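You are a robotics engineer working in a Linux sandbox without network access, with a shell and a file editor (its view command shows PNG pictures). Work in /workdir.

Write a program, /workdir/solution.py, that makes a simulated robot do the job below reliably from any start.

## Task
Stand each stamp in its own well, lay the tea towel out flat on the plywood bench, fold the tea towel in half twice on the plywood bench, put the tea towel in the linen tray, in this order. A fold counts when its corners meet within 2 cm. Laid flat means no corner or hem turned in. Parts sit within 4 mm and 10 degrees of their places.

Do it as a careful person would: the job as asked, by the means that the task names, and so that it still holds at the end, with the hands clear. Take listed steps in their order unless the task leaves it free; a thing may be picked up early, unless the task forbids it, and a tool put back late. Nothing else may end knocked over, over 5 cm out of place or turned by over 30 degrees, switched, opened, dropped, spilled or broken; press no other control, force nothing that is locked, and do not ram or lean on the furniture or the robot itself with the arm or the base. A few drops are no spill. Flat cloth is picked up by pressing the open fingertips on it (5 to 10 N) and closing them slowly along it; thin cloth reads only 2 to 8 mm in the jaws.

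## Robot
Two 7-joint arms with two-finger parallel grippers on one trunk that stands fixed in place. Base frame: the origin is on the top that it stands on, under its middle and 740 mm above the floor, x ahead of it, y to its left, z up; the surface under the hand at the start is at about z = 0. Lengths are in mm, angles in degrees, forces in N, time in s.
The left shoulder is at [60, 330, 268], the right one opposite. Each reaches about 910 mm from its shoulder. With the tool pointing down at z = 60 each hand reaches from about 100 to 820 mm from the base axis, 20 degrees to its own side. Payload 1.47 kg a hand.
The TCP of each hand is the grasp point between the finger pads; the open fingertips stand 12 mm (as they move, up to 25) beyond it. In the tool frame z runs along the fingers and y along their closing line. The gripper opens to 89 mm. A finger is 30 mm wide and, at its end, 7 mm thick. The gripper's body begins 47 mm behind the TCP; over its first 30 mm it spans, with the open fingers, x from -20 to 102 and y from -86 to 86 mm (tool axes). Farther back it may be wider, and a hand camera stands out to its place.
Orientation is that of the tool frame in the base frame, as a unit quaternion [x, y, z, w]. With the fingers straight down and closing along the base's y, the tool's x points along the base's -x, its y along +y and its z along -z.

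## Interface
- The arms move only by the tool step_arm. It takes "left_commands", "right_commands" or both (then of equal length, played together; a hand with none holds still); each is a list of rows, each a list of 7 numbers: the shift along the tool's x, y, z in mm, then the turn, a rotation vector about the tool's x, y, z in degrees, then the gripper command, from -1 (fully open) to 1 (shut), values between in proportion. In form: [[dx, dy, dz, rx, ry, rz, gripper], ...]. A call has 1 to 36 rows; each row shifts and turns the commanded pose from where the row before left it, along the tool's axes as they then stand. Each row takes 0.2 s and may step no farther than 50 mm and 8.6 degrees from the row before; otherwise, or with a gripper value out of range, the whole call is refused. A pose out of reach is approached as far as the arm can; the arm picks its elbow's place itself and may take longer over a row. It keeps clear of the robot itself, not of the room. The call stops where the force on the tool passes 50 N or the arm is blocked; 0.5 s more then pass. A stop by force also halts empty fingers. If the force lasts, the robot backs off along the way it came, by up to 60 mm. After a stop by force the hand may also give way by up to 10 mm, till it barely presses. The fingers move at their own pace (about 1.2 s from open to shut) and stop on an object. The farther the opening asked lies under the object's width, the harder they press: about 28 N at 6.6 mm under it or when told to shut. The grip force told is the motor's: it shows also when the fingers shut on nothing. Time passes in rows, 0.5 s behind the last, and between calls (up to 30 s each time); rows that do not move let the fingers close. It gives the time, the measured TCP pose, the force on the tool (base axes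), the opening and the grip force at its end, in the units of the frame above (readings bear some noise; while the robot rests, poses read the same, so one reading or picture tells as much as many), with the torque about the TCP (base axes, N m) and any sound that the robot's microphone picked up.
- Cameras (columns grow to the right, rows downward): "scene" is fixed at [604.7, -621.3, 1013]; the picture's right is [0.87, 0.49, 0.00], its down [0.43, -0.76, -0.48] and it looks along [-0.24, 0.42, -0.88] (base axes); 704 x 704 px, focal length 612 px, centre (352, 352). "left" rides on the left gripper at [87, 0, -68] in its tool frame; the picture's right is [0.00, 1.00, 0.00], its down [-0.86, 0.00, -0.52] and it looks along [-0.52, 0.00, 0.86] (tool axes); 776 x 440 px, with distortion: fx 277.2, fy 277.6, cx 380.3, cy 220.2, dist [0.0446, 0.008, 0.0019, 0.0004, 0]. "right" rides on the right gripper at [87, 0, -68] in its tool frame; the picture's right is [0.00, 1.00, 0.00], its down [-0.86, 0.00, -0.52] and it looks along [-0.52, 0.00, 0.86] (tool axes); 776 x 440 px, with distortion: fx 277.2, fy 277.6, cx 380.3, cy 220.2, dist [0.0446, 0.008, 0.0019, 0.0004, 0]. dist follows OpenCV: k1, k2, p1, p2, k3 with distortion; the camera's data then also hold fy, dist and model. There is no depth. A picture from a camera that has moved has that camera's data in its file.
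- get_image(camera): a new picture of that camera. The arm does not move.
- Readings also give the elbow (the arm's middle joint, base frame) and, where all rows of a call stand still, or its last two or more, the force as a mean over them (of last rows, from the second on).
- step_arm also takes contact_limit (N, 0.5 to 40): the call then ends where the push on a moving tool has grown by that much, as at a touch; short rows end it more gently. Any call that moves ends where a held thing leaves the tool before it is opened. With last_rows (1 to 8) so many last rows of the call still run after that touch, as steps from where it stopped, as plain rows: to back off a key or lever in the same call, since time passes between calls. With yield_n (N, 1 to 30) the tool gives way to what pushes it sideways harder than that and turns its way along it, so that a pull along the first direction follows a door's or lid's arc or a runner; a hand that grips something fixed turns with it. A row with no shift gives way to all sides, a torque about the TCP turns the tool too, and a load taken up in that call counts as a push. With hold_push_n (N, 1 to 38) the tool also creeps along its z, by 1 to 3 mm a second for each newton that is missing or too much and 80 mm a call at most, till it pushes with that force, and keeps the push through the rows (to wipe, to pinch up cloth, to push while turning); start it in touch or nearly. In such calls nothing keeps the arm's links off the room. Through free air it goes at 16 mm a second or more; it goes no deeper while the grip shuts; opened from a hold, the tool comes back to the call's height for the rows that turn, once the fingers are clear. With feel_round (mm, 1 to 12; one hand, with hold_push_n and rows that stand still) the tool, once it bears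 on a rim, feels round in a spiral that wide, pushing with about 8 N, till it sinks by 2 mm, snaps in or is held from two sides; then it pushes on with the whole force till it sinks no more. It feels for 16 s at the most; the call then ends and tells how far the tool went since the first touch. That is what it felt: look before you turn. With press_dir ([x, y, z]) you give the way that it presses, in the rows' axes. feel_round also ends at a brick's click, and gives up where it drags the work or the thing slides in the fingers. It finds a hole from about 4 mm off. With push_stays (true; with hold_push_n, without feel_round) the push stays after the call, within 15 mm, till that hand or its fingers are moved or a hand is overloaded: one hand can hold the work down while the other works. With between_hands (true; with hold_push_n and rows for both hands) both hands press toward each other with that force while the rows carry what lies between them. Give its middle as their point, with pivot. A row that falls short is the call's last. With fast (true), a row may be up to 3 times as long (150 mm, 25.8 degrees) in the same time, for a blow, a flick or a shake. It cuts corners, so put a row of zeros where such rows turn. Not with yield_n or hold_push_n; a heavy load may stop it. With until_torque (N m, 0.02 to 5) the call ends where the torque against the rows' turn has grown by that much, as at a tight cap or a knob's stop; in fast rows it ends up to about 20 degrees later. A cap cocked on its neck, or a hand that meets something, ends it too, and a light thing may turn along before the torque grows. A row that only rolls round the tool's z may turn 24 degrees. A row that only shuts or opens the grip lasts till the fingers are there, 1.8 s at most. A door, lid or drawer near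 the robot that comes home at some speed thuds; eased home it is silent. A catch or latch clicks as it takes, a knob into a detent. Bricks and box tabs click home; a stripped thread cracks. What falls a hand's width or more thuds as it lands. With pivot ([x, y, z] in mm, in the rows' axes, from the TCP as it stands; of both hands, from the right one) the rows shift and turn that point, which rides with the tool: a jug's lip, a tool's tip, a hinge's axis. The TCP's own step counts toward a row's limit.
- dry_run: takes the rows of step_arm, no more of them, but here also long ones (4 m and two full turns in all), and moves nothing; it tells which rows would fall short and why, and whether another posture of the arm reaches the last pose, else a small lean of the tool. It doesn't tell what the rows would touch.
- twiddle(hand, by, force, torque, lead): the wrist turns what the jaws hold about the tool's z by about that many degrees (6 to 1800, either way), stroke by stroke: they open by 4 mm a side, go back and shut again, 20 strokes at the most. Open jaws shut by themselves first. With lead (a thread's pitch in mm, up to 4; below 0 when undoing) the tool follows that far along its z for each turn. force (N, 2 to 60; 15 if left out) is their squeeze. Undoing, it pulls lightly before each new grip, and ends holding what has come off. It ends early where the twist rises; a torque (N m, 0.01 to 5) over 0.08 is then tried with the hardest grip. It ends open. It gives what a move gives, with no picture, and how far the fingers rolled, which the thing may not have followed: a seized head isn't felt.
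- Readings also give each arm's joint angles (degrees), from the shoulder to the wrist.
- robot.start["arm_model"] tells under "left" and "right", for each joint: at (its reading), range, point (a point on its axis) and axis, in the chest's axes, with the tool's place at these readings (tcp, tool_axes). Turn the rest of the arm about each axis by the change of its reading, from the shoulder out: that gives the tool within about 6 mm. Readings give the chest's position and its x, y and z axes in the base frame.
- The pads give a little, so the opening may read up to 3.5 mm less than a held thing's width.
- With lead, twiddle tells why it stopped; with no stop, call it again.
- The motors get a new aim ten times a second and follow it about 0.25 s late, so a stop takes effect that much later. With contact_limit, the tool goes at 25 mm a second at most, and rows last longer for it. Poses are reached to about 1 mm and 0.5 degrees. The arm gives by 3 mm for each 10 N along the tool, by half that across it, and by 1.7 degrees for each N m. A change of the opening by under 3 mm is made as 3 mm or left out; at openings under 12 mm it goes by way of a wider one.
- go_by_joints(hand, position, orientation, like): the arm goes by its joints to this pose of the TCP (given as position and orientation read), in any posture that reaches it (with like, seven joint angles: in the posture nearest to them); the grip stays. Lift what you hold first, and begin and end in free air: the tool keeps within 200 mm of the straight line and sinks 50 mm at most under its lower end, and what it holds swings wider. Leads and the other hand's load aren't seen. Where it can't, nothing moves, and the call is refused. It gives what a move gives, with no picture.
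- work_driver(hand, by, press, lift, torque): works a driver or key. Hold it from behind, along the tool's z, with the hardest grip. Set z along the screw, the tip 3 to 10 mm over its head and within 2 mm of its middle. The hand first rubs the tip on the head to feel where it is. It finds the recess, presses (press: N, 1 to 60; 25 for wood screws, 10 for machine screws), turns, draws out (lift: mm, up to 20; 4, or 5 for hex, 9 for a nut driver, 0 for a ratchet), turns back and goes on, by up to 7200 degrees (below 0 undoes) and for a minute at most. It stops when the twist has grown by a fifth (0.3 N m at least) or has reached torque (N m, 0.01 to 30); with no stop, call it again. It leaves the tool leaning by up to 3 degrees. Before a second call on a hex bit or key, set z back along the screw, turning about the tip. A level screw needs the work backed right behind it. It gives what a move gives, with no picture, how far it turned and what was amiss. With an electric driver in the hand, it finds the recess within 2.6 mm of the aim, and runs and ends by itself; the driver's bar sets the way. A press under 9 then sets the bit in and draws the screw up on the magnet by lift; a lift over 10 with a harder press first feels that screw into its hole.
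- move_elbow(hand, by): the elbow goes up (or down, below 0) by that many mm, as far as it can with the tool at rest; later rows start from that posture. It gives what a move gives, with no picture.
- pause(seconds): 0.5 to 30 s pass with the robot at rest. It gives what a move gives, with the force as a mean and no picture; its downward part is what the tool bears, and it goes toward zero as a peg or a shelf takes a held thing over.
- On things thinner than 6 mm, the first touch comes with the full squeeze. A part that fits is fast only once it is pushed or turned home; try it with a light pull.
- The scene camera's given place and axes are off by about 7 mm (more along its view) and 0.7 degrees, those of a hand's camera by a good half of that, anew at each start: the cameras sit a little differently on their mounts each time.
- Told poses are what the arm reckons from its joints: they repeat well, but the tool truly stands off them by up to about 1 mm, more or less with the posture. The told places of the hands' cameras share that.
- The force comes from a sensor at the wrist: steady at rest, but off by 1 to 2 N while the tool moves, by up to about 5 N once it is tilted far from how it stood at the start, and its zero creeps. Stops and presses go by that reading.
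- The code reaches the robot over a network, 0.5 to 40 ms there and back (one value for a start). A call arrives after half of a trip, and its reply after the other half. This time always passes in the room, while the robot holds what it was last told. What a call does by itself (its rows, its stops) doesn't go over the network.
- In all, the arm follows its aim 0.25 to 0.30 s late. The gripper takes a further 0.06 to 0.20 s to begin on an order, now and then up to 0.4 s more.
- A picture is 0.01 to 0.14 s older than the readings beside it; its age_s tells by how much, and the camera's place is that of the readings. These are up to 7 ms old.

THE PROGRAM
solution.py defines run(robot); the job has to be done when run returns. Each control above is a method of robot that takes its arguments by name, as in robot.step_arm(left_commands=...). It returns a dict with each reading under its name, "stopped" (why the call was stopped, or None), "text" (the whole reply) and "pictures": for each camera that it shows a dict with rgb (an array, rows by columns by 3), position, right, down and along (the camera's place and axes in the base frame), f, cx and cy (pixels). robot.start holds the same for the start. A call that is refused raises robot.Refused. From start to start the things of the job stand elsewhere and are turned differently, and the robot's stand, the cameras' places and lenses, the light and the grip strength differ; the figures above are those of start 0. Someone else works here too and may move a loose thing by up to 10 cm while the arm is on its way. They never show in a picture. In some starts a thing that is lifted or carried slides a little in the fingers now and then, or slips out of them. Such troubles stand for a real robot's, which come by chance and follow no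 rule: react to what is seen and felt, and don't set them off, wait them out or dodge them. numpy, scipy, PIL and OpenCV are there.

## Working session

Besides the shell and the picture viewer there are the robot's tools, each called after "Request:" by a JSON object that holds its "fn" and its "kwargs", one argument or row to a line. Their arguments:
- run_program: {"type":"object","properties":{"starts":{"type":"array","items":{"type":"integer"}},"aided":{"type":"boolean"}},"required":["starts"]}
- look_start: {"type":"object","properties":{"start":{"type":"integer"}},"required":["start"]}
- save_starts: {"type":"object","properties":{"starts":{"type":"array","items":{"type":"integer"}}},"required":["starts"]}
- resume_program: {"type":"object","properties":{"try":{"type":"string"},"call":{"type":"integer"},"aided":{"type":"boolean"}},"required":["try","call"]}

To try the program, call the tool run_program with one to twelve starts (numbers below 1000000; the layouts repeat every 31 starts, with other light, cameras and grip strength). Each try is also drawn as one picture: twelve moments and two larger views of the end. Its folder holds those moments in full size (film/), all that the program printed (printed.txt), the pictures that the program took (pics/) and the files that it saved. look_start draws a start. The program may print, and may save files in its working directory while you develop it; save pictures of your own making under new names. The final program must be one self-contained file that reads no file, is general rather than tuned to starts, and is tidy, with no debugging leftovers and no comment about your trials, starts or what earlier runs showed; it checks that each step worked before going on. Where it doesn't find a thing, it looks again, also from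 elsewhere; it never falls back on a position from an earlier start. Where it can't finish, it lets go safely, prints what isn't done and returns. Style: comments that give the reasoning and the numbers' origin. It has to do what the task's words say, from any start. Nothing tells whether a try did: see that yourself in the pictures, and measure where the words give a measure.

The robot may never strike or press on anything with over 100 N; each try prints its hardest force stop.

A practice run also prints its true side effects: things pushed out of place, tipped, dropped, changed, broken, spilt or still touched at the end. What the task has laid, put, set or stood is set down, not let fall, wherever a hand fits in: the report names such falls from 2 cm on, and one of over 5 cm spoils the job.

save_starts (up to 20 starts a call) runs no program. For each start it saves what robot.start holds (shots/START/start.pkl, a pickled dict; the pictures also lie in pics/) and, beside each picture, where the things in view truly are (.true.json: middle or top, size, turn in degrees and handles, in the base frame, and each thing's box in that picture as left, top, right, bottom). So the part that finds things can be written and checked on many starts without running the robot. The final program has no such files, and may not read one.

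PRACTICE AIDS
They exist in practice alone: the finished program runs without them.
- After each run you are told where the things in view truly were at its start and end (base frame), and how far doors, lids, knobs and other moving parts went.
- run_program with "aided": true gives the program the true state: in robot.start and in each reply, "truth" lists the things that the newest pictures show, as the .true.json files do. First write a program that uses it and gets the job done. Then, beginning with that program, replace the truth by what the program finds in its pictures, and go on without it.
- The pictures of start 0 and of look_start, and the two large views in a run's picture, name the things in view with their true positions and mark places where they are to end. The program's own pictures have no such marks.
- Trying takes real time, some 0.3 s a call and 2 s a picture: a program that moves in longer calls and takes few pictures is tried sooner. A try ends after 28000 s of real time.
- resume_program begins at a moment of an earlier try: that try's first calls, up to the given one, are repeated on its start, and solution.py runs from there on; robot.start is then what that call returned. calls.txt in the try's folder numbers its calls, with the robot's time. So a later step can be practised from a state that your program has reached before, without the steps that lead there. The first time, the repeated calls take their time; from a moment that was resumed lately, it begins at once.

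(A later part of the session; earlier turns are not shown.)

Request:
{"fn": "run_program", "kwargs": {
  "starts": [62,63,94,66,67,80,111,84,115,88,119,98],
  "aided": true
}}

```text
start 62: the program ran to its end; ended at 473 s after 219 calls; force stops 0; side effects: none; picture: runs/041_start62/film.png
truly, at the start (base frame, mm): round stamp middle [555.0, 492.0, 13.0], turned -3.0 degrees; square stamp middle [431.0, 268.0, 35.0], turned 16.0 degrees; triangle stamp middle [526.0, 335.0, 35.0], turned 90.0 degrees; hexagon stamp middle [458.0, 161.0, 26.0], turned 83.0 degrees; oblong stamp middle [484.0, 322.0, 35.0], turned 167.0 degrees; oval stamp middle [491.0, 250.0, 35.0], turned -142.0 degrees; diamond stamp middle [548.0, 260.0, 35.0], turned 2.0 degrees; pentagon stamp middle [474.0, 450.0, 26.0], turned -82.0 degrees; tea towel middle [419.0, -66.0, 10.0], its own corners [[573.0, -75.0, 1.0], [534.0, 15.0, 29.0], [273.0, -15.0, 1.0], [298.0, -122.0, 1.0]], 41% lying open; plywood bench top [186.0, -40.0, 0.0], turned 90.0 degrees; linen tray top [386.0, -426.0, 4.0], turned 111.0 degrees; stamp board middle [406.0, 305.0, 5.0], turned 90.0 degrees; stamp holder middle [336.0, 305.0, 18.0], turned 90.0 degrees
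truly, at the end (base frame, mm): round stamp middle [555.0, 492.0, 13.0], turned -3.0 degrees; square stamp middle [431.0, 268.0, 35.0], turned 16.0 degrees; triangle stamp middle [526.0, 335.0, 35.0], turned 90.0 degrees; hexagon stamp middle [458.0, 161.0, 26.0], turned 83.0 degrees; oblong stamp middle [484.0, 322.0, 35.0], turned 167.0 degrees; oval stamp middle [491.0, 250.0, 35.0], turned -142.0 degrees; diamond stamp middle [548.0, 260.0, 35.0], turned 2.0 degrees; pentagon stamp middle [474.0, 450.0, 26.0], turned -82.0 degrees; tea towel middle [461.0, -38.0, 5.0], its own corners [[583.0, 13.0, 7.0], [568.0, 5.0, 8.0], [582.0, 6.0, 1.0], [578.0, 7.0, 4.0]], 27% lying open; plywood bench top [186.0, -40.0, 0.0], turned 90.0 degrees; linen tray top [386.0, -426.0, 4.0], turned 111.0 degrees; stamp holder middle [336.0, 305.0, 18.0], turned 90.0 degrees; stamp board middle [406.0, 305.0, 5.0], turned 90.0 degrees; linen tray middle [386.0, -426.0, 13.0], turned 111.0 degrees
flat? inf 9 False 0.41 [-33,-72,-333,-308] 56.9
EXP tucked [102,5] [8,31] true [61,4]
flat? inf 24 False 0.74 [-290,-42,-60,-233] 104.0
EXP hang slant 20.7
flat? 67.9 35 True 1.0 [25,-411,-418,18] 178.5
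flat? 6.5 35 False 1.0 [-20,-458,-464,-28] 207.3
EXP slant 20.6 true 22.5 [438,436,309,304] [[-5,-1],[-2,0],[0,-1],[-1,1]] 207.3
EXP slant -1.0 true -1.8 [433,435,314,306] [[-4,0],[-2,-1],[0,-2],[-2,0]] 233.9
EXP hang slant 9.7
EXP apex 10 [[-22,163],[-25,-145]] true [[-3,-1],[0,1]]
   over [-31,2] 5
EXP lay [0,6] better [-4,6] 292.5
EXP apex 10 [[-12,162],[-33,-145]] true [[-4,0],[-1,1]]
   over [-30,-1] 5
EXP lay [-4,6] better [-6,6] 300.2
EXP F1 left [-2,6,2] right [13,3,2]
EXP F1seen [338,219] fold [3,-3] true-est [[6,-1],[0,-2]] [-6,-3,2] [-6,12,0]
EXP apex 6 [[-249,104],[-261,-112]] true [[-1,-2],[-1,-6]]
   over [[5,3],[4,3]] slid -5.7
EXP lay [0,1] better [-9,3] 401.0
EXP apex 6 [[-243,103],[-269,-112]] true [[-1,-1],[-1,-5]]
   over [[-8,9],[-10,9]] slid -2.3
EXP lay [-9,3] better [-7,4] 409.7
EXP F2 D [0,4,-3] A [7,3,2] B [-5,-9,3] MAX 17
EXP F2seen [226,165] [17, 5, 8, 15, 9, 10] true-est [[1,11],[-14,3],[0,4],[-4,5]] 5
TIMEOUT

start 63: the program ran to its end; ended at 471 s after 222 calls; force stops 0; side effects: none; picture: runs/041_start63/film.png
truly, at the start (base frame, mm): round stamp middle [518.0, 496.0, 26.0], turned 115.0 degrees; square stamp middle [490.0, 279.0, 35.0], turned 107.0 degrees; triangle stamp middle [576.0, 385.0, 35.0], turned 90.0 degrees; hexagon stamp middle [581.0, 265.0, 35.0], turned 90.0 degrees; oblong stamp middle [505.0, 363.0, 35.0], turned 14.0 degrees; oval stamp middle [557.0, 205.0, 26.0], turned -67.0 degrees; diamond stamp middle [581.0, 325.0, 35.0], turned 90.0 degrees; pentagon stamp middle [483.0, 435.0, 35.0], turned -127.0 degrees; tea towel middle [384.0, 16.0, 12.0], its own corners [[527.0, 66.0, 1.0], [458.0, 139.0, 35.0], [224.0, 19.0, 1.0], [292.0, -79.0, 1.0]], 40% lying open; plywood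 bench top [236.0, 10.0, 0.0], turned 90.0 degrees; linen tray top [459.0, -359.0, 4.0], turned 115.0 degrees; stamp holder middle [386.0, 355.0, 18.0], turned 90.0 degrees; stamp board middle [456.0, 355.0, 5.0], turned 90.0 degrees
truly, at the end (base frame, mm): round stamp middle [518.0, 496.0, 26.0], turned 115.0 degrees; square stamp middle [490.0, 279.0, 35.0], turned 107.0 degrees; triangle stamp middle [576.0, 385.0, 35.0], turned 90.0 degrees; hexagon stamp middle [581.0, 265.0, 35.0], turned 90.0 degrees; oblong stamp middle [505.0, 363.0, 35.0], turned 14.0 degrees; oval stamp middle [557.0, 205.0, 26.0], turned -67.0 degrees; diamond stamp middle [581.0, 325.0, 35.0], turned 90.0 degrees; pentagon stamp middle [483.0, 435.0, 35.0], turned -127.0 degrees; tea towel middle [512.0, 11.0, 5.0], its own corners [[632.0, 64.0, 3.0], [627.0, 59.0, 1.0], [625.0, 65.0, 6.0], [626.0, 65.0, 4.0]], 27% lying open; plywood bench top [236.0, 10.0, 0.0], turned 90.0 degrees; linen tray top [459.0, -359.0, 4.0], turned 115.0 degrees; stamp holder middle [386.0, 355.0, 18.0], turned 90.0 degrees; stamp board middle [456.0, 355.0, 5.0], turned 90.0 degrees; linen tray middle [459.0, -359.0, 13.0], turned 115.0 degrees
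flat? inf 10 False 0.4 [-128,-198,-432,-364] 51.5
EXP tucked [103,6] [8,32] true [64,4]
flat? inf 16 False 0.71 [-288,-50,-76,-208] 105.3
EXP hang slant 28.7
flat? 30.5 35 True 1.0 [20,-418,-420,10] 178.1
flat? 6.0 35 False 1.0 [-20,-458,-458,-24] 210.9
EXP slant 32.6 true 27.6 [439,436,308,306] [[-7,-2],[-2,1],[-1,0],[-1,2]] 210.9
EXP slant -2.1 true -5.6 [427,432,311,306] [[-6,-1],[-2,2],[-1,1],[-2,2]] 236.5
EXP hang slant 12.7
EXP apex 10 [[-14,130],[-25,-180]] true [[-2,0],[-1,2]]
   over [-7,-29] 5
EXP lay [0,6] better [-1,6] 296.0
EXP F1 left [4,4,2] right [1,5,1]
EXP F1seen [327,218] fold [0,1] true-est [[4,0],[-3,0]] [-4,4,2] [-5,0,1]
EXP apex 6 [[-258,128],[-253,-90]] true [[4,2],[8,-2]]
   over [[-11,9],[-11,10]] slid 12.4
EXP lay [0,1] better [10,0] 399.9
EXP apex 6 [[-271,127],[-239,-90]] true [[4,3],[9,-2]]
   over [[3,7],[4,8]] slid 10.0
EXP lay [10,0] better [9,0] 408.2
EXP F2 D [-5,-5,-2] A [1,-7,1] B [1,-8,3] MAX 8
EXP F2seen [221,165] [7, 2, 6, 8, 7, 6] true-est [[3,4],[-2,-1],[-4,5],[-3,5]] 6
TIMEOUT

start 94: the program ran to its end; ended at 470 s after 219 calls; force stops 0; side effects: printed towel is still touched; picture: runs/041_start94/film.png
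truly, at the start (base frame, mm): round stamp middle [518.0, 496.0, 26.0], turned 115.0 degrees; square stamp middle [490.0, 279.0, 35.0], turned 107.0 degrees; triangle stamp middle [576.0, 385.0, 35.0], turned 90.0 degrees; hexagon stamp middle [581.0, 265.0, 35.0], turned 90.0 degrees; oblong stamp middle [505.0, 363.0, 35.0], turned 14.0 degrees; oval stamp middle [557.0, 205.0, 26.0], turned -67.0 degrees; diamond stamp middle [581.0, 325.0, 35.0], turned 90.0 degrees; pentagon stamp middle [483.0, 435.0, 35.0], turned -127.0 degrees; tea towel middle [384.0, 16.0, 12.0], its own corners [[527.0, 66.0, 1.0], [458.0, 139.0, 35.0], [224.0, 19.0, 1.0], [292.0, -79.0, 1.0]], 40% lying open; plywood bench top [236.0, 10.0, 0.0], turned 90.0 degrees; linen tray top [459.0, -359.0, 4.0], turned 115.0 degrees; stamp holder middle [386.0, 355.0, 18.0], turned 90.0 degrees; stamp board middle [456.0, 355.0, 5.0], turned 90.0 degrees
truly, at the end (base frame, mm): round stamp middle [518.0, 496.0, 26.0], turned 115.0 degrees; square stamp middle [490.0, 279.0, 35.0], turned 107.0 degrees; triangle stamp middle [576.0, 385.0, 35.0], turned 90.0 degrees; hexagon stamp middle [581.0, 265.0, 35.0], turned 90.0 degrees; oblong stamp middle [505.0, 363.0, 35.0], turned 14.0 degrees; oval stamp middle [557.0, 205.0, 26.0], turned -67.0 degrees; diamond stamp middle [581.0, 325.0, 35.0], turned 90.0 degrees; pentagon stamp middle [483.0, 435.0, 35.0], turned -127.0 degrees; tea towel middle [571.0, 14.0, 4.0], its own corners [[671.0, 95.0, 2.0], [664.0, 91.0, 1.0], [675.0, 85.0, 6.0], [675.0, 86.0, 4.0]], 26% lying open; plywood bench top [236.0, 10.0, 0.0], turned 90.0 degrees; linen tray top [459.0, -359.0, 4.0], turned 115.0 degrees; stamp holder middle [386.0, 355.0, 18.0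], turned 90.0 degrees; stamp board middle [456.0, 355.0, 5.0], turned 90.0 degrees; linen tray middle [459.0, -359.0, 13.0], turned 115.0 degrees
flat? inf 9 False 0.4 [-127,-196,-430,-362] 52.5
EXP tucked [103,7] [8,33] true [63,4]
flat? inf 15 False 0.72 [-287,-48,-72,-197] 105.4
EXP hang slant 28.7
flat? 32.3 35 True 1.0 [24,-413,-426,11] 178.8
flat? 6.7 35 False 1.0 [-15,-455,-467,-30] 212.1
EXP slant 25.0 true 25.2 [440,437,306,308] [[-3,-1],[-1,0],[1,-2],[0,0]] 212.1
EXP slant -5.4 true -4.9 [428,433,309,307] [[-2,-2],[-1,0],[1,-2],[0,-1]] 238.6
EXP hang slant 12.7
EXP apex 10 [[-19,142],[-20,-168]] true [[0,-1],[-1,0]]
   over [-10,-26] 5
EXP lay [0,6] better [0,6] 297.8
EXP F1 left [6,3,1] right [-1,4,2]
EXP F1seen [329,219] fold [-1,1] true-est [[4,1],[0,0]] [-4,5,2] [-4,-1,2]
EXP apex 6 [[-261,129],[-257,-89]] true [[4,4],[8,-2]]
   over [[0,10],[0,10]] slid 13.0
EXP lay [0,1] better [2,0] 398.9
EXP F2 D [-4,-6,-2] A [-8,3,2] B [-9,3,3] MAX 11
EXP F2seen [227,165] [7, 1, 9, 12, 10, 11] true-est [[-6,15],[-12,12],[-3,5],[-3,6]] 6
TIMEOUT

start 66: the program ran to its end; ended at 473 s after 223 calls; force stops 0; side effects: none; picture: runs/041_start66/film.png
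truly, at the start (base frame, mm): round stamp middle [511.0, 290.0, 35.0], turned -172.0 degrees; square stamp middle [475.0, 225.0, 35.0], turned -134.0 degrees; triangle stamp middle [611.0, 285.0, 35.0], turned 0.0 degrees; hexagon stamp middle [581.0, 165.0, 35.0], turned 90.0 degrees; oblong stamp middle [576.0, 424.0, 9.0], turned 109.0 degrees; oval stamp middle [491.0, 145.0, 35.0], turned 1.0 degrees; diamond stamp middle [581.0, 225.0, 35.0], turned 90.0 degrees; pentagon stamp middle [504.0, 429.0, 11.0], turned -5.0 degrees; tea towel middle [433.0, -143.0, 12.0], its own corners [[590.0, -165.0, 1.0], [557.0, -67.0, 30.0], [296.0, -74.0, 1.0], [307.0, -183.0, 1.0]], 41% lying open; plywood bench top [236.0, -90.0, 0.0], turned 90.0 degrees; linen tray top [439.0, -366.0, 4.0], turned 86.0 degrees; stamp holder middle [386.0, 255.0, 18.0], turned 90.0 degrees; stamp board middle [456.0, 255.0, 5.0], turned 90.0 degrees; linen tray middle [439.0, -366.0, 13.0], turned 86.0 degrees
truly, at the end (base frame, mm): round stamp middle [511.0, 290.0, 35.0], turned -172.0 degrees; square stamp middle [475.0, 225.0, 35.0], turned -134.0 degrees; triangle stamp middle [611.0, 285.0, 35.0], turned 0.0 degrees; hexagon stamp middle [581.0, 165.0, 35.0], turned 90.0 degrees; oblong stamp middle [576.0, 424.0, 9.0], turned 109.0 degrees; oval stamp middle [491.0, 145.0, 35.0], turned 1.0 degrees; diamond stamp middle [581.0, 225.0, 35.0], turned 90.0 degrees; pentagon stamp middle [504.0, 429.0, 11.0], turned -5.0 degrees; tea towel middle [465.0, -55.0, 6.0], its own corners [[421.0, 62.0, 14.0], [402.0, 51.0, 4.0], [399.0, 51.0, 1.0], [392.0, 37.0, 3.0]], 27% lying open; plywood bench top [236.0, -90.0, 0.0], turned 90.0 degrees; linen tray top [437.0, -388.0, 4.0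], turned 87.0 degrees; stamp holder middle [386.0, 255.0, 18.0], turned 90.0 degrees; stamp board middle [456.0, 255.0, 5.0], turned 90.0 degrees; linen tray middle [437.0, -388.0, 13.0], turned 87.0 degrees
flat? inf 5 False 0.41 [-66,-98,-360,-348] 71.9
EXP tug [36,28] [21,128] 1 [0 4 2 0 0 0 1] 2 1
flat? inf 13 False 0.59 [-66,-94,-344,-356] 98.9
EXP tucked [29,-10] [0,16] true [33,-11]
flat? inf 26 False 0.78 [-296,-36,-54,-256] 145.9
EXP hang slant 20.3
flat? 62.2 35 True 1.0 [21,-416,-420,18] 220.2
flat? 7.0 35 False 1.0 [-16,-456,-462,-24] 253.5
EXP slant 23.9 true 23.7 [439,438,309,304] [[0,1],[-2,3],[1,2],[-1,5]] 253.5
EXP slant -5.0 true -3.6 [430,435,312,304] [[-1,0],[-1,3],[-1,2],[0,3]] 279.1
EXP hang slant 7.2
EXP apex 10 [[-26,166],[-28,-141]] true [[1,2],[2,4]]
   over [-35,-2] 5
EXP lay [0,6] better [-1,6] 335.5
EXP F1 left [-12,11,1] right [6,6,0]
EXP F1seen [335,221] fold [9,-3] true-est [[10,2],[3,1]] [-9,-14,2] [-8,6,0]
EXP apex 6 [[-259,109],[-262,-105]] true [[9,6],[2,-8]]
   over [[26,8],[26,8]] slid 0.2
EXP lay [0,1] better [-12,1] 434.0
EXP apex 6 [[-261,110],[-265,-105]] true [[8,6],[2,-8]]
   over [[13,9],[13,9]] slid -0.2
EXP lay [-12,1] better [-24,1] 442.2
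EXP apex 6 [[-265,109],[-266,-105]] true [[9,6],[2,-8]]
   over [[1,9],[1,9]] slid 1.0
EXP lay [-24,1] better [-26,1] 450.3
EXP F2 D [-7,14,-2] A [-29,25,11] B [-10,14,1] MAX 39
TIMEOUT

start 67: the program ran to its end; ended at 472 s after 221 calls; force stops 0; side effects: none; picture: runs/041_start67/film.png
truly, at the start (base frame, mm): round stamp middle [561.0, 356.0, 35.0], turned 11.0 degrees; square stamp middle [461.0, 275.0, 35.0], turned 90.0 degrees; triangle stamp middle [439.0, 337.0, 35.0], turned -145.0 degrees; hexagon stamp middle [531.0, 215.0, 35.0], turned 90.0 degrees; oblong stamp middle [443.0, 382.0, 35.0], turned -92.0 degrees; oval stamp middle [483.0, 209.0, 35.0], turned -147.0 degrees; diamond stamp middle [531.0, 275.0, 35.0], turned 90.0 degrees; pentagon stamp middle [413.0, 486.0, 11.0], turned 14.0 degrees; tea towel middle [413.0, -81.0, 12.0], its own corners [[562.0, -60.0, 1.0], [517.0, 16.0, 30.0], [260.0, -38.0, 1.0], [300.0, -143.0, 1.0]], 42% lying open; plywood bench top [186.0, -40.0, 0.0], turned 90.0 degrees; linen tray top [386.0, -414.0, 4.0], turned 78.0 degrees; stamp holder middle [336.0, 305.0, 18.0], turned 90.0 degrees; stamp board middle [406.0, 305.0, 5.0], turned 90.0 degrees
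truly, at the end (base frame, mm): round stamp middle [561.0, 356.0, 35.0], turned 11.0 degrees; square stamp middle [461.0, 275.0, 35.0], turned 90.0 degrees; triangle stamp middle [439.0, 337.0, 35.0], turned -145.0 degrees; hexagon stamp middle [531.0, 215.0, 35.0], turned 90.0 degrees; oblong stamp middle [443.0, 382.0, 35.0], turned -92.0 degrees; oval stamp middle [483.0, 209.0, 35.0], turned -147.0 degrees; diamond stamp middle [531.0, 275.0, 35.0], turned 90.0 degrees; pentagon stamp middle [413.0, 486.0, 11.0], turned 14.0 degrees; tea towel middle [414.0, -9.0, 5.0], its own corners [[317.0, 80.0, 2.0], [324.0, 75.0, 1.0], [326.0, 80.0, 10.0], [327.0, 84.0, 10.0]], 27% lying open; plywood bench top [186.0, -40.0, 0.0], turned 90.0 degrees; linen tray top [386.0, -414.0, 4.0], turned 78.0 degrees; stamp holder middle [336.0, 305.0, 18.0], turned 90.0 degrees; stamp board middle [406.0, 305.0, 5.0], turned 90.0 degrees; linen tray middle [386.0, -414.0, 13.0], turned 78.0 degrees
flat? inf 6 False 0.42 [-44,-89,-346,-306] 52.7
EXP tug [30,32] [-13,129] 1 [0 3 1 0 0 0 1] 2 0
flat? inf 14 False 0.59 [-43,-115,-373,-310] 78.5
EXP tucked [23,-6] [0,20] true [38,-19]
flat? inf 20 False 0.73 [-354,-64,-59,-235] 133.7
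EXP hang slant 17.6
flat? 61.8 35 True 1.0 [22,-416,-422,12] 208.5
flat? 5.5 35 False 1.0 [-22,-458,-464,-28] 240.8
EXP slant 20.6 true 21.1 [436,436,307,304] [[0,2],[-1,1],[1,1],[0,4]] 240.8
EXP slant -2.4 true -3.5 [431,436,310,308] [[-1,2],[-2,1],[0,2],[1,3]] 266.7
EXP hang slant 8.6
EXP apex 10 [[-21,144],[-23,-166]] true [[0,0],[-1,2]]
   over [-23,-30] 5
EXP lay [0,6] better [6,6] 329.0
EXP apex 10 [[-21,144],[-22,-166]] true [[0,0],[-2,2]]
   over [-13,-21] 5
EXP lay [6,6] better [4,6] 336.6
EXP F1 left [6,5,4] right [3,7,1]
EXP F1seen [329,220] fold [-2,0] true-est [[3,5],[0,-1]] [-6,6,5] [-8,1,1]
EXP apex 6 [[-264,125],[-259,-91]] true [[3,9],[8,2]]
   over [[-4,17],[-4,18]] slid 12.2
EXP lay [0,1] better [5,0] 437.6
EXP apex 6 [[-279,124],[-243,-89]] true [[3,9],[9,3]]
   over [[1,16],[1,17]] slid 11.8
EXP lay [5,0] better [6,0] 446.1
EXP F2 D [-6,-6,-1] A [-11,2,8] B [-9,-1,8] MAX 13
TIMEOUT

start 80: the program ran to its end; ended at 474 s after 219 calls; force stops 0; side effects: none; picture: runs/041_start80/film.png
truly, at the start (base frame, mm): round stamp middle [497.0, 478.0, 35.0], turned -24.0 degrees; square stamp middle [417.0, 257.0, 35.0], turned -81.0 degrees; triangle stamp middle [476.0, 385.0, 35.0], turned 90.0 degrees; hexagon stamp middle [497.0, 199.0, 26.0], turned 132.0 degrees; oblong stamp middle [406.0, 374.0, 35.0], turned 170.0 degrees; oval stamp middle [397.0, 210.0, 26.0], turned 91.0 degrees; diamond stamp middle [476.0, 287.0, 35.0], turned -119.0 degrees; pentagon stamp middle [409.0, 447.0, 35.0], turned 90.0 degrees; tea towel middle [305.0, -7.0, 13.0], its own corners [[455.0, -4.0, 1.0], [418.0, 79.0, 29.0], [155.0, 42.0, 1.0], [188.0, -67.0, 1.0]], 40% lying open; plywood bench top [136.0, 10.0, 0.0], turned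 90.0 degrees; linen tray top [315.0, -377.0, 4.0], turned 101.0 degrees; stamp holder middle [286.0, 355.0, 18.0], turned 90.0 degrees; stamp board middle [356.0, 355.0, 5.0], turned 90.0 degrees
truly, at the end (base frame, mm): round stamp middle [497.0, 478.0, 35.0], turned -24.0 degrees; square stamp middle [417.0, 257.0, 35.0], turned -81.0 degrees; triangle stamp middle [476.0, 385.0, 35.0], turned 90.0 degrees; hexagon stamp middle [497.0, 199.0, 26.0], turned 132.0 degrees; oblong stamp middle [406.0, 374.0, 35.0], turned 170.0 degrees; oval stamp middle [397.0, 210.0, 26.0], turned 91.0 degrees; diamond stamp middle [476.0, 287.0, 35.0], turned -119.0 degrees; pentagon stamp middle [409.0, 447.0, 35.0], turned 90.0 degrees; tea towel middle [403.0, -28.0, 5.0], its own corners [[524.0, 35.0, 6.0], [517.0, 17.0, 10.0], [520.0, 21.0, 1.0], [509.0, 27.0, 2.0]], 27% lying open; plywood bench top [136.0, 10.0, 0.0], turned 90.0 degrees; linen tray top [315.0, -377.0, 4.0], turned 101.0 degrees; stamp board middle [356.0, 355.0, 5.0], turned 90.0 degrees; stamp holder middle [286.0, 355.0, 18.0], turned 90.0 degrees; linen tray middle [315.0, -377.0, 13.0], turned 101.0 degrees
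flat? inf 8 False 0.4 [-98,-136,-398,-366] 58.9
EXP tucked [106,5] [8,31] true [60,5]
flat? inf 24 False 0.72 [-276,-52,-66,-244] 105.1
EXP met 577.5 stopped in row 8 (left hand): the force on the tool changed by as much as was asked; the commanded pose now lies on the row's line, as far along as the tool got [[ 577.7  115.8]
 [ 577.3 -185.1]] -19.2535860992729
EXP hang slant 22.8
flat? 76.9 35 True 1.0 [32,-404,-414,22] 186.1
flat? 5.7 35 False 1.0 [-18,-456,-466,-30] 214.4
EXP slant 24.6 true 23.4 [438,435,310,306] [[1,0],[0,0],[4,-1],[2,2]] 214.4
EXP slant -6.0 true -6.4 [426,433,312,306] [[1,0],[2,1],[4,0],[2,1]] 244.2
EXP met 577.5 stopped in row 8 (left hand): the force on the tool changed by as much as was asked; the commanded pose now lies on the row's line, as far along as the tool got [[ 578.   115.4]
 [ 577.1 -186.1]] -19.207820592345318
EXP hang slant 5.3
EXP apex 10 [[-11,153],[-25,-155]] true [[0,-1],[1,1]]
   over [-39,-2] 5
EXP lay [0,6] better [1,6] 309.0
EXP F1 left [-10,11,1] right [5,7,1]
EXP F1seen [334,218] fold [9,-2] true-est [[10,0],[5,-2]] [-9,-13,1] [-10,7,0]
EXP apex 6 [[-252,113],[-267,-103]] true [[4,3],[-1,-8]]
   over [[7,7],[7,7]] slid -1.0
EXP lay [0,1] better [-9,1] 408.2
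EXP apex 6 [[-250,113],[-269,-102]] true [[2,3],[-2,-9]]
   over [[-4,7],[-4,7]] slid -1.8
EXP lay [-9,1] better [-9,2] 416.5
EXP F2 D [-3,12,-1] A [12,12,4] B [-7,10,8] MAX 19
EXP F2seen [224,163] [19, 12, 17, 10, 15, 15] true-est [[0,19],[-7,1],[-4,5],[-15,11]] 6
TIMEOUT

start 111: the program ran to its end; ended at 474 s after 219 calls; force stops 0; side effects: none; picture: runs/041_start111/film.png
truly, at the start (base frame, mm): round stamp middle [497.0, 478.0, 35.0], turned -24.0 degrees; square stamp middle [417.0, 257.0, 35.0], turned -81.0 degrees; triangle stamp middle [476.0, 385.0, 35.0], turned 90.0 degrees; hexagon stamp middle [497.0, 199.0, 26.0], turned 132.0 degrees; oblong stamp middle [406.0, 374.0, 35.0], turned 170.0 degrees; oval stamp middle [397.0, 210.0, 26.0], turned 91.0 degrees; diamond stamp middle [476.0, 287.0, 35.0], turned -119.0 degrees; pentagon stamp middle [409.0, 447.0, 35.0], turned 90.0 degrees; tea towel middle [305.0, -7.0, 13.0], its own corners [[455.0, -4.0, 1.0], [418.0, 79.0, 29.0], [155.0, 42.0, 1.0], [188.0, -67.0, 1.0]], 40% lying open; linen tray top [315.0, -377.0, 4.0], turned 101.0 degrees; stamp holder middle [286.0, 355.0, 18.0], turned 90.0 degrees; stamp board middle [356.0, 355.0, 5.0], turned 90.0 degrees
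truly, at the end (base frame, mm): round stamp middle [497.0, 478.0, 35.0], turned -24.0 degrees; square stamp middle [417.0, 257.0, 35.0], turned -81.0 degrees; triangle stamp middle [476.0, 385.0, 35.0], turned 90.0 degrees; hexagon stamp middle [497.0, 199.0, 26.0], turned 132.0 degrees; oblong stamp middle [406.0, 374.0, 35.0], turned 170.0 degrees; oval stamp middle [397.0, 210.0, 26.0], turned 91.0 degrees; diamond stamp middle [476.0, 287.0, 35.0], turned -119.0 degrees; pentagon stamp middle [409.0, 447.0, 35.0], turned 90.0 degrees; tea towel middle [402.0, -28.0, 5.0], its own corners [[524.0, 29.0, 4.0], [518.0, 13.0, 6.0], [523.0, 18.0, 1.0], [511.0, 20.0, 3.0]], 27% lying open; plywood bench top [136.0, 10.0, 0.0], turned 90.0 degrees; linen tray top [315.0, -377.0, 4.0], turned 101.0 degrees; linen tray middle [315.0, -377.0, 13.0], turned 101.0 degrees; stamp board middle [356.0, 355.0, 5.0], turned 90.0 degrees; stamp holder middle [286.0, 355.0, 18.0], turned 90.0 degrees
flat? inf 8 False 0.4 [-100,-137,-400,-367] 53.9
EXP tucked [107,6] [8,32] true [59,4]
flat? inf 24 False 0.71 [-278,-62,-71,-207] 101.0
EXP hang slant 27.4
flat? 70.2 35 True 1.0 [26,-411,-420,15] 176.7
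flat? 5.1 35 False 1.0 [-17,-456,-463,-29] 202.3
EXP slant 27.7 true 26.0 [439,434,307,306] [[-1,-1],[-3,-1],[-1,-2],[-2,1]] 202.3
EXP slant -5.4 true -3.9 [427,434,311,307] [[-3,-2],[-3,-2],[0,-1],[-1,2]] 231.6
EXP hang slant 7.6
EXP apex 10 [[-13,161],[-18,-150]] true [[-1,-1],[0,2]]
   over [-30,2] 5
EXP lay [0,6] better [-4,6] 291.0
EXP apex 10 [[-5,160],[-25,-151]] true [[-2,-1],[1,2]]
   over [-31,-1] 5
EXP lay [-4,6] better [-6,6] 299.6
EXP F1 left [-9,5,3] right [6,2,0]
EXP F1seen [326,223] fold [9,1] true-est [[6,-4],[1,-2]] [-4,-11,2] [-4,5,0]
EXP apex 6 [[-253,109],[-260,-108]] true [[-1,0],[-1,-12]]
   over [[19,9],[17,9]] slid 1.0
EXP lay [0,1] better [-12,1] 397.3
EXP apex 6 [[-254,109],[-262,-107]] true [[-1,0],[-1,-12]]
   over [[7,9],[5,9]] slid -2.2
EXP lay [-12,1] better [-22,1] 405.5
EXP apex 6 [[-252,109],[-263,-107]] true [[-2,0],[-2,-12]]
   over [[-3,10],[-5,10]] slid -1.9
EXP lay [-22,1] better [-24,2] 413.8
EXP F2 D [1,12,-2] A [12,9,5] B [-5,8,4] MAX 17
EXP F2seen [224,162] [17, 12, 15, 8, 11, 10] true-est [[-2,15],[-8,-1],[-3,4],[-15,6]] 6
TIMEOUT

start 84: the program ran to its end; ended at 443 s after 216 calls; force stops 0; side effects: none; picture: runs/041_start84/film.png
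truly, at the start (base frame, mm): round stamp middle [581.0, 445.0, 35.0], turned 90.0 degrees; square stamp middle [516.0, 307.0, 35.0], turned -120.0 degrees; triangle stamp middle [576.0, 385.0, 35.0], turned 90.0 degrees; hexagon stamp middle [581.0, 265.0, 35.0], turned 90.0 degrees; oblong stamp middle [484.0, 420.0, 35.0], turned 46.0 degrees; oval stamp middle [545.0, 204.0, 11.0], turned -47.0 degrees; diamond stamp middle [589.0, 200.0, 26.0], turned -133.0 degrees; pentagon stamp middle [508.0, 543.0, 11.0], turned 2.0 degrees; tea towel middle [377.0, -24.0, 10.0], its own corners [[529.0, -21.0, 1.0], [486.0, 59.0, 30.0], [228.0, 20.0, 1.0], [261.0, -89.0, 1.0]], 42% lying open; plywood bench top [236.0, 10.0, 0.0], turned 90.0 degrees; linen tray top [410.0, -373.0, 4.0], turned 80.0 degrees; stamp holder middle [386.0, 355.0, 18.0], turned 90.0 degrees; stamp board middle [456.0, 355.0, 5.0], turned 90.0 degrees
truly, at the end (base frame, mm): round stamp middle [581.0, 445.0, 35.0], turned 90.0 degrees; square stamp middle [516.0, 307.0, 35.0], turned -120.0 degrees; triangle stamp middle [576.0, 385.0, 35.0], turned 90.0 degrees; hexagon stamp middle [581.0, 265.0, 35.0], turned 90.0 degrees; oblong stamp middle [484.0, 420.0, 35.0], turned 46.0 degrees; oval stamp middle [545.0, 204.0, 11.0], turned -47.0 degrees; diamond stamp middle [589.0, 200.0, 26.0], turned -133.0 degrees; pentagon stamp middle [508.0, 543.0, 11.0], turned 2.0 degrees; tea towel middle [472.0, -62.0, 6.0], its own corners [[475.0, 40.0, 8.0], [489.0, 27.0, 11.0], [410.0, 57.0, 1.0], [406.0, 46.0, 4.0]], 26% lying open; plywood bench top [236.0, 10.0, 0.0], turned 90.0 degrees; linen tray top [410.0, -373.0, 4.0], turned 80.0 degrees; stamp holder middle [386.0, 355.0, 18.0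], turned 90.0 degrees; stamp board middle [456.0, 355.0, 5.0], turned 90.0 degrees; linen tray middle [410.0, -373.0, 13.0], turned 80.0 degrees
flat? inf 9 False 0.42 [-125,-168,-426,-393] 55.5
EXP tucked [107,6] [8,32] true [60,3]
flat? inf 25 False 0.74 [-273,-53,-49,-243] 101.2
EXP hang slant 22.4
flat? 61.8 35 True 1.0 [23,-412,-422,15] 176.4
flat? 5.7 35 False 1.0 [-16,-455,-467,-30] 203.7
EXP slant 24.0 true 24.5 [439,437,307,307] [[0,-4],[-1,-2],[0,-3],[-1,0]] 203.7
EXP slant -5.7 true -5.7 [425,434,312,304] [[-3,-2],[-2,-1],[0,-2],[-2,1]] 229.9
EXP hang slant 6.0
EXP apex 10 [[-12,149],[-26,-159]] true [[-1,-2],[2,-1]]
   over [-33,-2] 5
EXP lay [0,6] better [-1,6] 289.9
EXP F1 left [-10,12,2] right [11,8,0]
EXP F1seen [335,220] fold [8,-2] true-est [[6,-4],[3,-3]] [-11,-11,2] [-11,11,0]
EXP apex 6 [[-252,106],[-263,-110]] true [[-1,0],[-4,-11]]
   over [[27,4],[27,4]] slid -3.3
EXP lay [0,1] better [-12,2] 390.9
EXP apex 6 [[-248,106],[-268,-110]] true [[-2,0],[-5,-10]]
   over [[14,5],[13,5]] slid -4.3
EXP lay [-12,2] better [-24,4] 399.4
EXP apex 6 [[-244,106],[-270,-109]] true [[-2,0],[-5,-10]]
   over [[1,7],[1,7]] slid -4.0
EXP lay [-24,4] better [-26,4] 407.9
EXP F2 D [-3,11,-3] A [-69,2,4] B [-85,-9,7] MAX 85
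TROUBLE 2 the tea towel doesn't lie folded 424.8
TROUBLE 2 the tea towel doesn't lie folded 427.2
TROUBLE 2 the tea towel doesn't lie folded 429.4
TROUBLE 2 the tea towel doesn't lie folded 431.9
TROUBLE 2 the tea towel doesn't lie folded 434.3
TROUBLE 2 the tea towel doesn't lie folded 436.7
TROUBLE 2 the tea towel doesn't lie folded 439.1
Not done: the tea towel doesn't lie folded

start 115: the program ran to its end; ended at 470 s after 211 calls; force stops 0; side effects: printed towel is still touched; picture: runs/041_start115/film.png
truly, at the start (base frame, mm): round stamp middle [581.0, 445.0, 35.0], turned 90.0 degrees; square stamp middle [516.0, 307.0, 35.0], turned -120.0 degrees; triangle stamp middle [576.0, 385.0, 35.0], turned 90.0 degrees; hexagon stamp middle [581.0, 265.0, 35.0], turned 90.0 degrees; oblong stamp middle [484.0, 420.0, 35.0], turned 46.0 degrees; oval stamp middle [545.0, 204.0, 11.0], turned -47.0 degrees; diamond stamp middle [589.0, 200.0, 26.0], turned -133.0 degrees; pentagon stamp middle [508.0, 543.0, 11.0], turned 2.0 degrees; tea towel middle [377.0, -24.0, 10.0], its own corners [[529.0, -21.0, 1.0], [486.0, 59.0, 30.0], [228.0, 20.0, 1.0], [261.0, -89.0, 1.0]], 42% lying open; plywood bench top [236.0, 10.0, 0.0], turned 90.0 degrees; linen tray top [410.0, -373.0, 4.0], turned 80.0 degrees; stamp holder middle [386.0, 355.0, 18.0], turned 90.0 degrees; stamp board middle [456.0, 355.0, 5.0], turned 90.0 degrees
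truly, at the end (base frame, mm): square stamp middle [516.0, 307.0, 35.0], turned -120.0 degrees; triangle stamp middle [576.0, 385.0, 35.0], turned 90.0 degrees; hexagon stamp middle [581.0, 265.0, 35.0], turned 90.0 degrees; oblong stamp middle [484.0, 420.0, 35.0], turned 46.0 degrees; oval stamp middle [544.0, 204.0, 11.0], turned -48.0 degrees; diamond stamp middle [587.0, 198.0, 26.0], turned -123.0 degrees; tea towel middle [474.0, -28.0, 2.0], its own corners [[675.0, -189.0, -11.0], [393.0, -177.0, 1.0], [390.0, 127.0, 1.0], [680.0, 121.0, -2.0]], 83% lying open; plywood bench top [236.0, 10.0, 0.0], turned 90.0 degrees; linen tray top [410.0, -373.0, 4.0], turned 80.0 degrees; linen tray middle [410.0, -373.0, 13.0], turned 80.0 degrees; stamp board middle [456.0, 355.0, 5.0], turned 90.0 degrees; stamp holder middle [386.0, 355.0, 18.0], turned 90.0 degrees
flat? inf 8 False 0.42 [-124,-166,-424,-392] 55.9
EXP tucked [105,4] [8,30] true [63,4]
flat? inf 24 False 0.72 [-274,-54,-58,-256] 100.8
EXP met 676.5 stopped in row 8 (left hand): the force on the tool changed by as much as was asked; the commanded pose now lies on the row's line, as far along as the tool got [[ 676.8  117.4]
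 [ 676.6 -183.3]] -17.279075248049875
EXP hang slant 24.7
flat? 28.6 35 True 0.99 [20,-418,-408,18] 181.8
flat? 7.6 35 False 1.0 [-24,-460,-450,-16] 209.1
EXP slant 25.5 true 24.3 [439,434,310,304] [[-1,-2],[1,1],[4,-2],[0,2]] 209.1
EXP slant -2.3 true -5.5 [427,432,313,305] [[-1,0],[-1,1],[4,-3],[0,2]] 234.9
EXP hang slant 5.3
EXP apex 10 [[-24,169],[-26,-142]] true [[0,-1],[2,0]]
   over [-35,2] 5
EXP lay [0,6] better [-2,6] 295.0
TROUBLE 0 the left arm fell short 303.0
flat? inf 16 False 0.52 [-24,-36,-8,-22] 325.1
EXP met 676.5 stopped in row 8 (left hand): the force on the tool changed by as much as was asked; the commanded pose now lies on the row's line, as far along as the tool got [[ 677.   111.8]
 [ 677.1 -185.8]] -18.14316624442875
EXP hang slant -24.4
flat? inf 26 False 0.79 [-80,-414,-418,-122] 404.7
EXP tucked [-52,-52] [8,8] true [-99,-99]
flat? inf 25 False 0.75 [-34,-260,-266,-38] 451.2
TIMEOUT

start 88: the program ran to its end; ended at 471 s after 212 calls; force stops 0; side effects: printed towel is still touched; picture: runs/041_start88/film.png
truly, at the start (base frame, mm): round stamp middle [558.0, 509.0, 13.0], turned 35.0 degrees; square stamp middle [424.0, 255.0, 35.0], turned -14.0 degrees; triangle stamp middle [552.0, 355.0, 35.0], turned 91.0 degrees; hexagon stamp middle [531.0, 215.0, 35.0], turned 90.0 degrees; oblong stamp middle [431.0, 322.0, 35.0], turned 4.0 degrees; oval stamp middle [451.0, 208.0, 35.0], turned 92.0 degrees; diamond stamp middle [544.0, 151.0, 26.0], turned -143.0 degrees; pentagon stamp middle [452.0, 379.0, 35.0], turned -146.0 degrees; tea towel middle [377.0, -91.0, 10.0], its own corners [[528.0, -85.0, 1.0], [484.0, -12.0, 29.0], [226.0, -45.0, 1.0], [260.0, -155.0, 1.0]], 42% lying open; plywood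 bench top [186.0, -40.0, 0.0], turned 90.0 degrees; linen tray top [357.0, -434.0, 4.0], turned 97.0 degrees; stamp board middle [406.0, 305.0, 5.0], turned 90.0 degrees; stamp holder middle [336.0, 305.0, 18.0], turned 90.0 degrees
truly, at the end (base frame, mm): round stamp middle [558.0, 509.0, 13.0], turned 35.0 degrees; square stamp middle [424.0, 256.0, 35.0], turned -14.0 degrees; triangle stamp middle [551.0, 356.0, 35.0], turned 92.0 degrees; hexagon stamp middle [531.0, 217.0, 35.0], turned 92.0 degrees; oblong stamp middle [431.0, 323.0, 35.0], turned 4.0 degrees; oval stamp middle [451.0, 209.0, 35.0], turned 92.0 degrees; diamond stamp middle [556.0, 163.0, 10.0], turned -66.0 degrees; pentagon stamp middle [451.0, 380.0, 35.0], turned -145.0 degrees; tea towel middle [313.0, -14.0, 8.0], its own corners [[491.0, -3.0, 1.0], [327.0, -175.0, 1.0], [303.0, 112.0, 1.0], [361.0, 111.0, 2.0]], 39% lying open; plywood bench top [186.0, -40.0, 0.0], turned 90.0 degrees; linen tray top [357.0, -434.0, 4.0], turned 97.0 degrees; stamp board middle [406.0, 306.0, 5.0], turned 90.0 degrees; stamp holder middle [336.0, 306.0, 18.0], turned 90.0 degrees; linen tray middle [357.0, -434.0, 13.0], turned 97.0 degrees
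flat? inf 8 False 0.42 [-76,-120,-378,-344] 54.6
EXP tucked [106,5] [8,31] true [65,4]
flat? inf 24 False 0.72 [-272,-54,-62,-236] 101.1
EXP hang slant 25.6
flat? 62.9 35 True 1.0 [24,-412,-422,14] 173.8
flat? 5.9 35 False 1.0 [-16,-454,-464,-30] 204.4
EXP slant 26.6 true 24.9 [438,435,311,306] [[-1,-2],[-2,0],[1,-2],[-2,1]] 204.4
EXP slant -0.7 true -5.0 [429,434,315,304] [[-1,-1],[-2,-1],[4,-2],[-1,0]] 233.3
EXP hang slant 7.3
EXP apex 10 [[-23,165],[-26,-142]] true [[-3,-1],[1,-1]]
   over [-36,0] 5
EXP lay [0,6] better [-1,6] 291.6
TROUBLE 0 the left arm fell short 298.7
flat? inf 16 True 0.52 [-20,-36,-6,-8] 322.4
flat? inf 16 False 0.52 [-40,-58,-20,-24] 344.8
EXP hang slant -18.8
flat? inf 10 False 0.49 [-444,-392,-366,-446] 418.0
EXP tucked [-52,-52] [8,8] true [-59,-28]
flat? inf 5 False 0.39 [-116,-278,-302,-244] 463.9
EXP tug [126,-124] [129,-12] 4 [1 1 0 0 4 0 0] 5 1
TIMEOUT

start 119: the program ran to its end; ended at 470 s after 220 calls; force stops 0; side effects: none; picture: runs/041_start119/film.png
truly, at the start (base frame, mm): round stamp middle [558.0, 509.0, 13.0], turned 35.0 degrees; square stamp middle [424.0, 255.0, 35.0], turned -14.0 degrees; triangle stamp middle [552.0, 355.0, 35.0], turned 91.0 degrees; hexagon stamp middle [531.0, 215.0, 35.0], turned 90.0 degrees; oblong stamp middle [431.0, 322.0, 35.0], turned 4.0 degrees; oval stamp middle [451.0, 208.0, 35.0], turned 92.0 degrees; diamond stamp middle [544.0, 151.0, 26.0], turned -143.0 degrees; pentagon stamp middle [452.0, 379.0, 35.0], turned -146.0 degrees; tea towel middle [377.0, -91.0, 10.0], its own corners [[528.0, -85.0, 1.0], [484.0, -12.0, 29.0], [226.0, -45.0, 1.0], [260.0, -155.0, 1.0]], 42% lying open; plywood bench top [186.0, -40.0, 0.0], turned 90.0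 degrees; linen tray top [357.0, -434.0, 4.0], turned 97.0 degrees; stamp board middle [406.0, 305.0, 5.0], turned 90.0 degrees; stamp holder middle [336.0, 305.0, 18.0], turned 90.0 degrees
truly, at the end (base frame, mm): round stamp middle [558.0, 509.0, 13.0], turned 35.0 degrees; square stamp middle [424.0, 255.0, 35.0], turned -14.0 degrees; triangle stamp middle [552.0, 355.0, 35.0], turned 91.0 degrees; hexagon stamp middle [531.0, 215.0, 35.0], turned 90.0 degrees; oblong stamp middle [431.0, 322.0, 35.0], turned 4.0 degrees; oval stamp middle [451.0, 208.0, 35.0], turned 92.0 degrees; diamond stamp middle [544.0, 151.0, 26.0], turned -143.0 degrees; pentagon stamp middle [452.0, 379.0, 35.0], turned -146.0 degrees; tea towel middle [456.0, -38.0, 5.0], its own corners [[584.0, 15.0, 4.0], [571.0, 4.0, 7.0], [568.0, 21.0, 1.0], [561.0, 22.0, 3.0]], 27% lying open; plywood bench top [186.0, -40.0, 0.0], turned 90.0 degrees; linen tray top [357.0, -434.0, 4.0], turned 97.0 degrees; stamp holder middle [336.0, 305.0, 18.0], turned 90.0 degrees; stamp board middle [406.0, 305.0, 5.0], turned 90.0 degrees; linen tray middle [357.0, -434.0, 13.0], turned 97.0 degrees
flat? inf 9 False 0.42 [-78,-122,-380,-346] 54.7
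EXP tucked [109,5] [8,31] true [65,3]
flat? inf 25 False 0.73 [-283,-47,-73,-225] 101.9
EXP hang slant 26.7
flat? 63.9 35 True 1.0 [22,-412,-421,15] 178.8
flat? 6.3 35 False 1.0 [-15,-454,-465,-27] 212.3
EXP slant 23.5 true 26.4 [439,438,308,306] [[-2,-2],[0,1],[-1,-2],[1,1]] 212.3
EXP slant -5.0 true -2.7 [429,435,312,305] [[-4,-1],[-1,1],[-2,-1],[-2,1]] 240.6
EXP hang slant 7.3
EXP apex 10 [[-10,150],[-27,-160]] true [[-2,0],[0,3]]
   over [-31,3] 5
EXP lay [0,6] better [-4,6] 300.2
EXP apex 10 [[-1,149],[-36,-159]] true [[-2,0],[1,2]]
   over [-34,-1] 5
EXP lay [-4,6] better [-5,6] 308.0
EXP F1 left [-7,6,1] right [11,4,0]
EXP F1seen [332,220] fold [6,-2] true-est [[5,-1],[0,-2]] [-5,-8,1] [-7,10,0]
EXP apex 6 [[-252,108],[-259,-108]] true [[-2,0],[-3,-8]]
   over [[5,10],[5,10]] slid 0.0
EXP lay [0,1] better [-7,1] 411.7
EXP apex 6 [[-253,108],[-258,-109]] true [[-2,0],[-2,-7]]
   over [[-3,11],[-3,11]] slid 1.0
EXP lay [-7,1] better [-7,1] 420.1
EXP F2 D [0,8,-2] A [-3,24,1] B [-15,12,4] MAX 24
EXP F2seen [229,162] [17, 7, 24, 18, 17, 20] true-est [[2,12],[-11,1],[-14,18],[-21,19]] 5
TIMEOUT

start 98: the program ran to its end; ended at 470 s after 214 calls; force stops 0; side effects: none; picture: runs/041_start98/film.png
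truly, at the start (base frame, mm): round stamp middle [561.0, 356.0, 35.0], turned 11.0 degrees; square stamp middle [461.0, 275.0, 35.0], turned 90.0 degrees; triangle stamp middle [439.0, 337.0, 35.0], turned -145.0 degrees; hexagon stamp middle [531.0, 215.0, 35.0], turned 90.0 degrees; oblong stamp middle [443.0, 382.0, 35.0], turned -92.0 degrees; oval stamp middle [483.0, 209.0, 35.0], turned -147.0 degrees; diamond stamp middle [531.0, 275.0, 35.0], turned 90.0 degrees; pentagon stamp middle [413.0, 486.0, 11.0], turned 14.0 degrees; tea towel middle [413.0, -81.0, 12.0], its own corners [[562.0, -60.0, 1.0], [517.0, 16.0, 30.0], [260.0, -38.0, 1.0], [300.0, -143.0, 1.0]], 42% lying open; plywood bench top [186.0, -40.0, 0.0], turned 90.0 degrees; linen tray top [386.0, -414.0, 4.0], turned 78.0 degrees; stamp board middle [406.0, 305.0, 5.0], turned 90.0 degrees; stamp holder middle [336.0, 305.0, 18.0], turned 90.0 degrees
truly, at the end (base frame, mm): round stamp middle [561.0, 356.0, 35.0], turned 11.0 degrees; square stamp middle [461.0, 275.0, 35.0], turned 90.0 degrees; triangle stamp middle [439.0, 337.0, 35.0], turned -145.0 degrees; hexagon stamp middle [531.0, 215.0, 35.0], turned 90.0 degrees; oblong stamp middle [443.0, 382.0, 35.0], turned -92.0 degrees; oval stamp middle [483.0, 209.0, 35.0], turned -147.0 degrees; diamond stamp middle [531.0, 275.0, 35.0], turned 90.0 degrees; pentagon stamp middle [413.0, 486.0, 11.0], turned 14.0 degrees; tea towel middle [423.0, -23.0, 5.0], its own corners [[334.0, 76.0, 5.0], [337.0, 69.0, 1.0], [335.0, 62.0, 6.0], [337.0, 59.0, 5.0]], 25% lying open; plywood bench top [186.0, -40.0, 0.0], turned 90.0 degrees; linen tray top [386.0, -414.0, 4.0], turned 78.0 degrees; stamp holder middle [336.0, 305.0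, 18.0], turned 90.0 degrees; stamp board middle [406.0, 305.0, 5.0], turned 90.0 degrees; linen tray middle [386.0, -414.0, 13.0], turned 78.0 degrees
flat? inf None True 0.42 [-41,-86,-343,-303] 55.0
EXP tug [28,34] [-13,129] 1 [0 3 1 0 0 0 0] 2 0
flat? inf 12 False 0.59 [-40,-97,-369,-308] 83.6
EXP tucked [27,-8] [0,18] true [39,-18]
flat? inf 19 False 0.71 [-345,-65,-60,-232] 140.1
EXP met 627.0 stopped in row 8 (left hand): the force on the tool changed by as much as was asked; the commanded pose now lies on the row's line, as far along as the tool got [[ 627.1   99.6]
 [ 627.5 -199.2]] -19.633095668745348
EXP hang slant 22.7
flat? 64.0 35 True 1.0 [26,-409,-425,11] 224.1
flat? 5.3 35 False 1.0 [-18,-455,-469,-33] 260.4
EXP slant 18.7 true 19.3 [437,436,303,304] [[0,1],[1,0],[2,-2],[1,1]] 260.4
EXP slant -3.2 true -3.4 [432,437,308,307] [[0,1],[0,0],[0,1],[1,1]] 285.0
EXP hang slant 7.2
EXP apex 10 [[-20,145],[-24,-163]] true [[1,2],[3,2]]
   over [-23,-25] 5
EXP lay [0,6] better [4,6] 345.5
EXP apex 10 [[-20,145],[-24,-163]] true [[1,2],[3,2]]
   over [-17,-21] 5
EXP lay [4,6] better [4,6] 353.2
EXP F1 left [6,3,6] right [0,4,2]
EXP F1seen [330,219] fold [0,1] true-est [[2,2],[2,0]] [-4,5,6] [-5,0,1]
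EXP apex 6 [[-253,128],[-250,-87]] true [[4,7],[6,1]]
   over [[9,14],[9,14]] slid 11.0
EXP lay [0,1] better [-6,0] 455.8
EXP apex 6 [[-266,128],[-236,-85]] true [[3,7],[7,1]]
   over [[1,12],[3,12]] slid 7.0
EXP lay [-6,0] better [-7,0] 464.4
TIMEOUT
```

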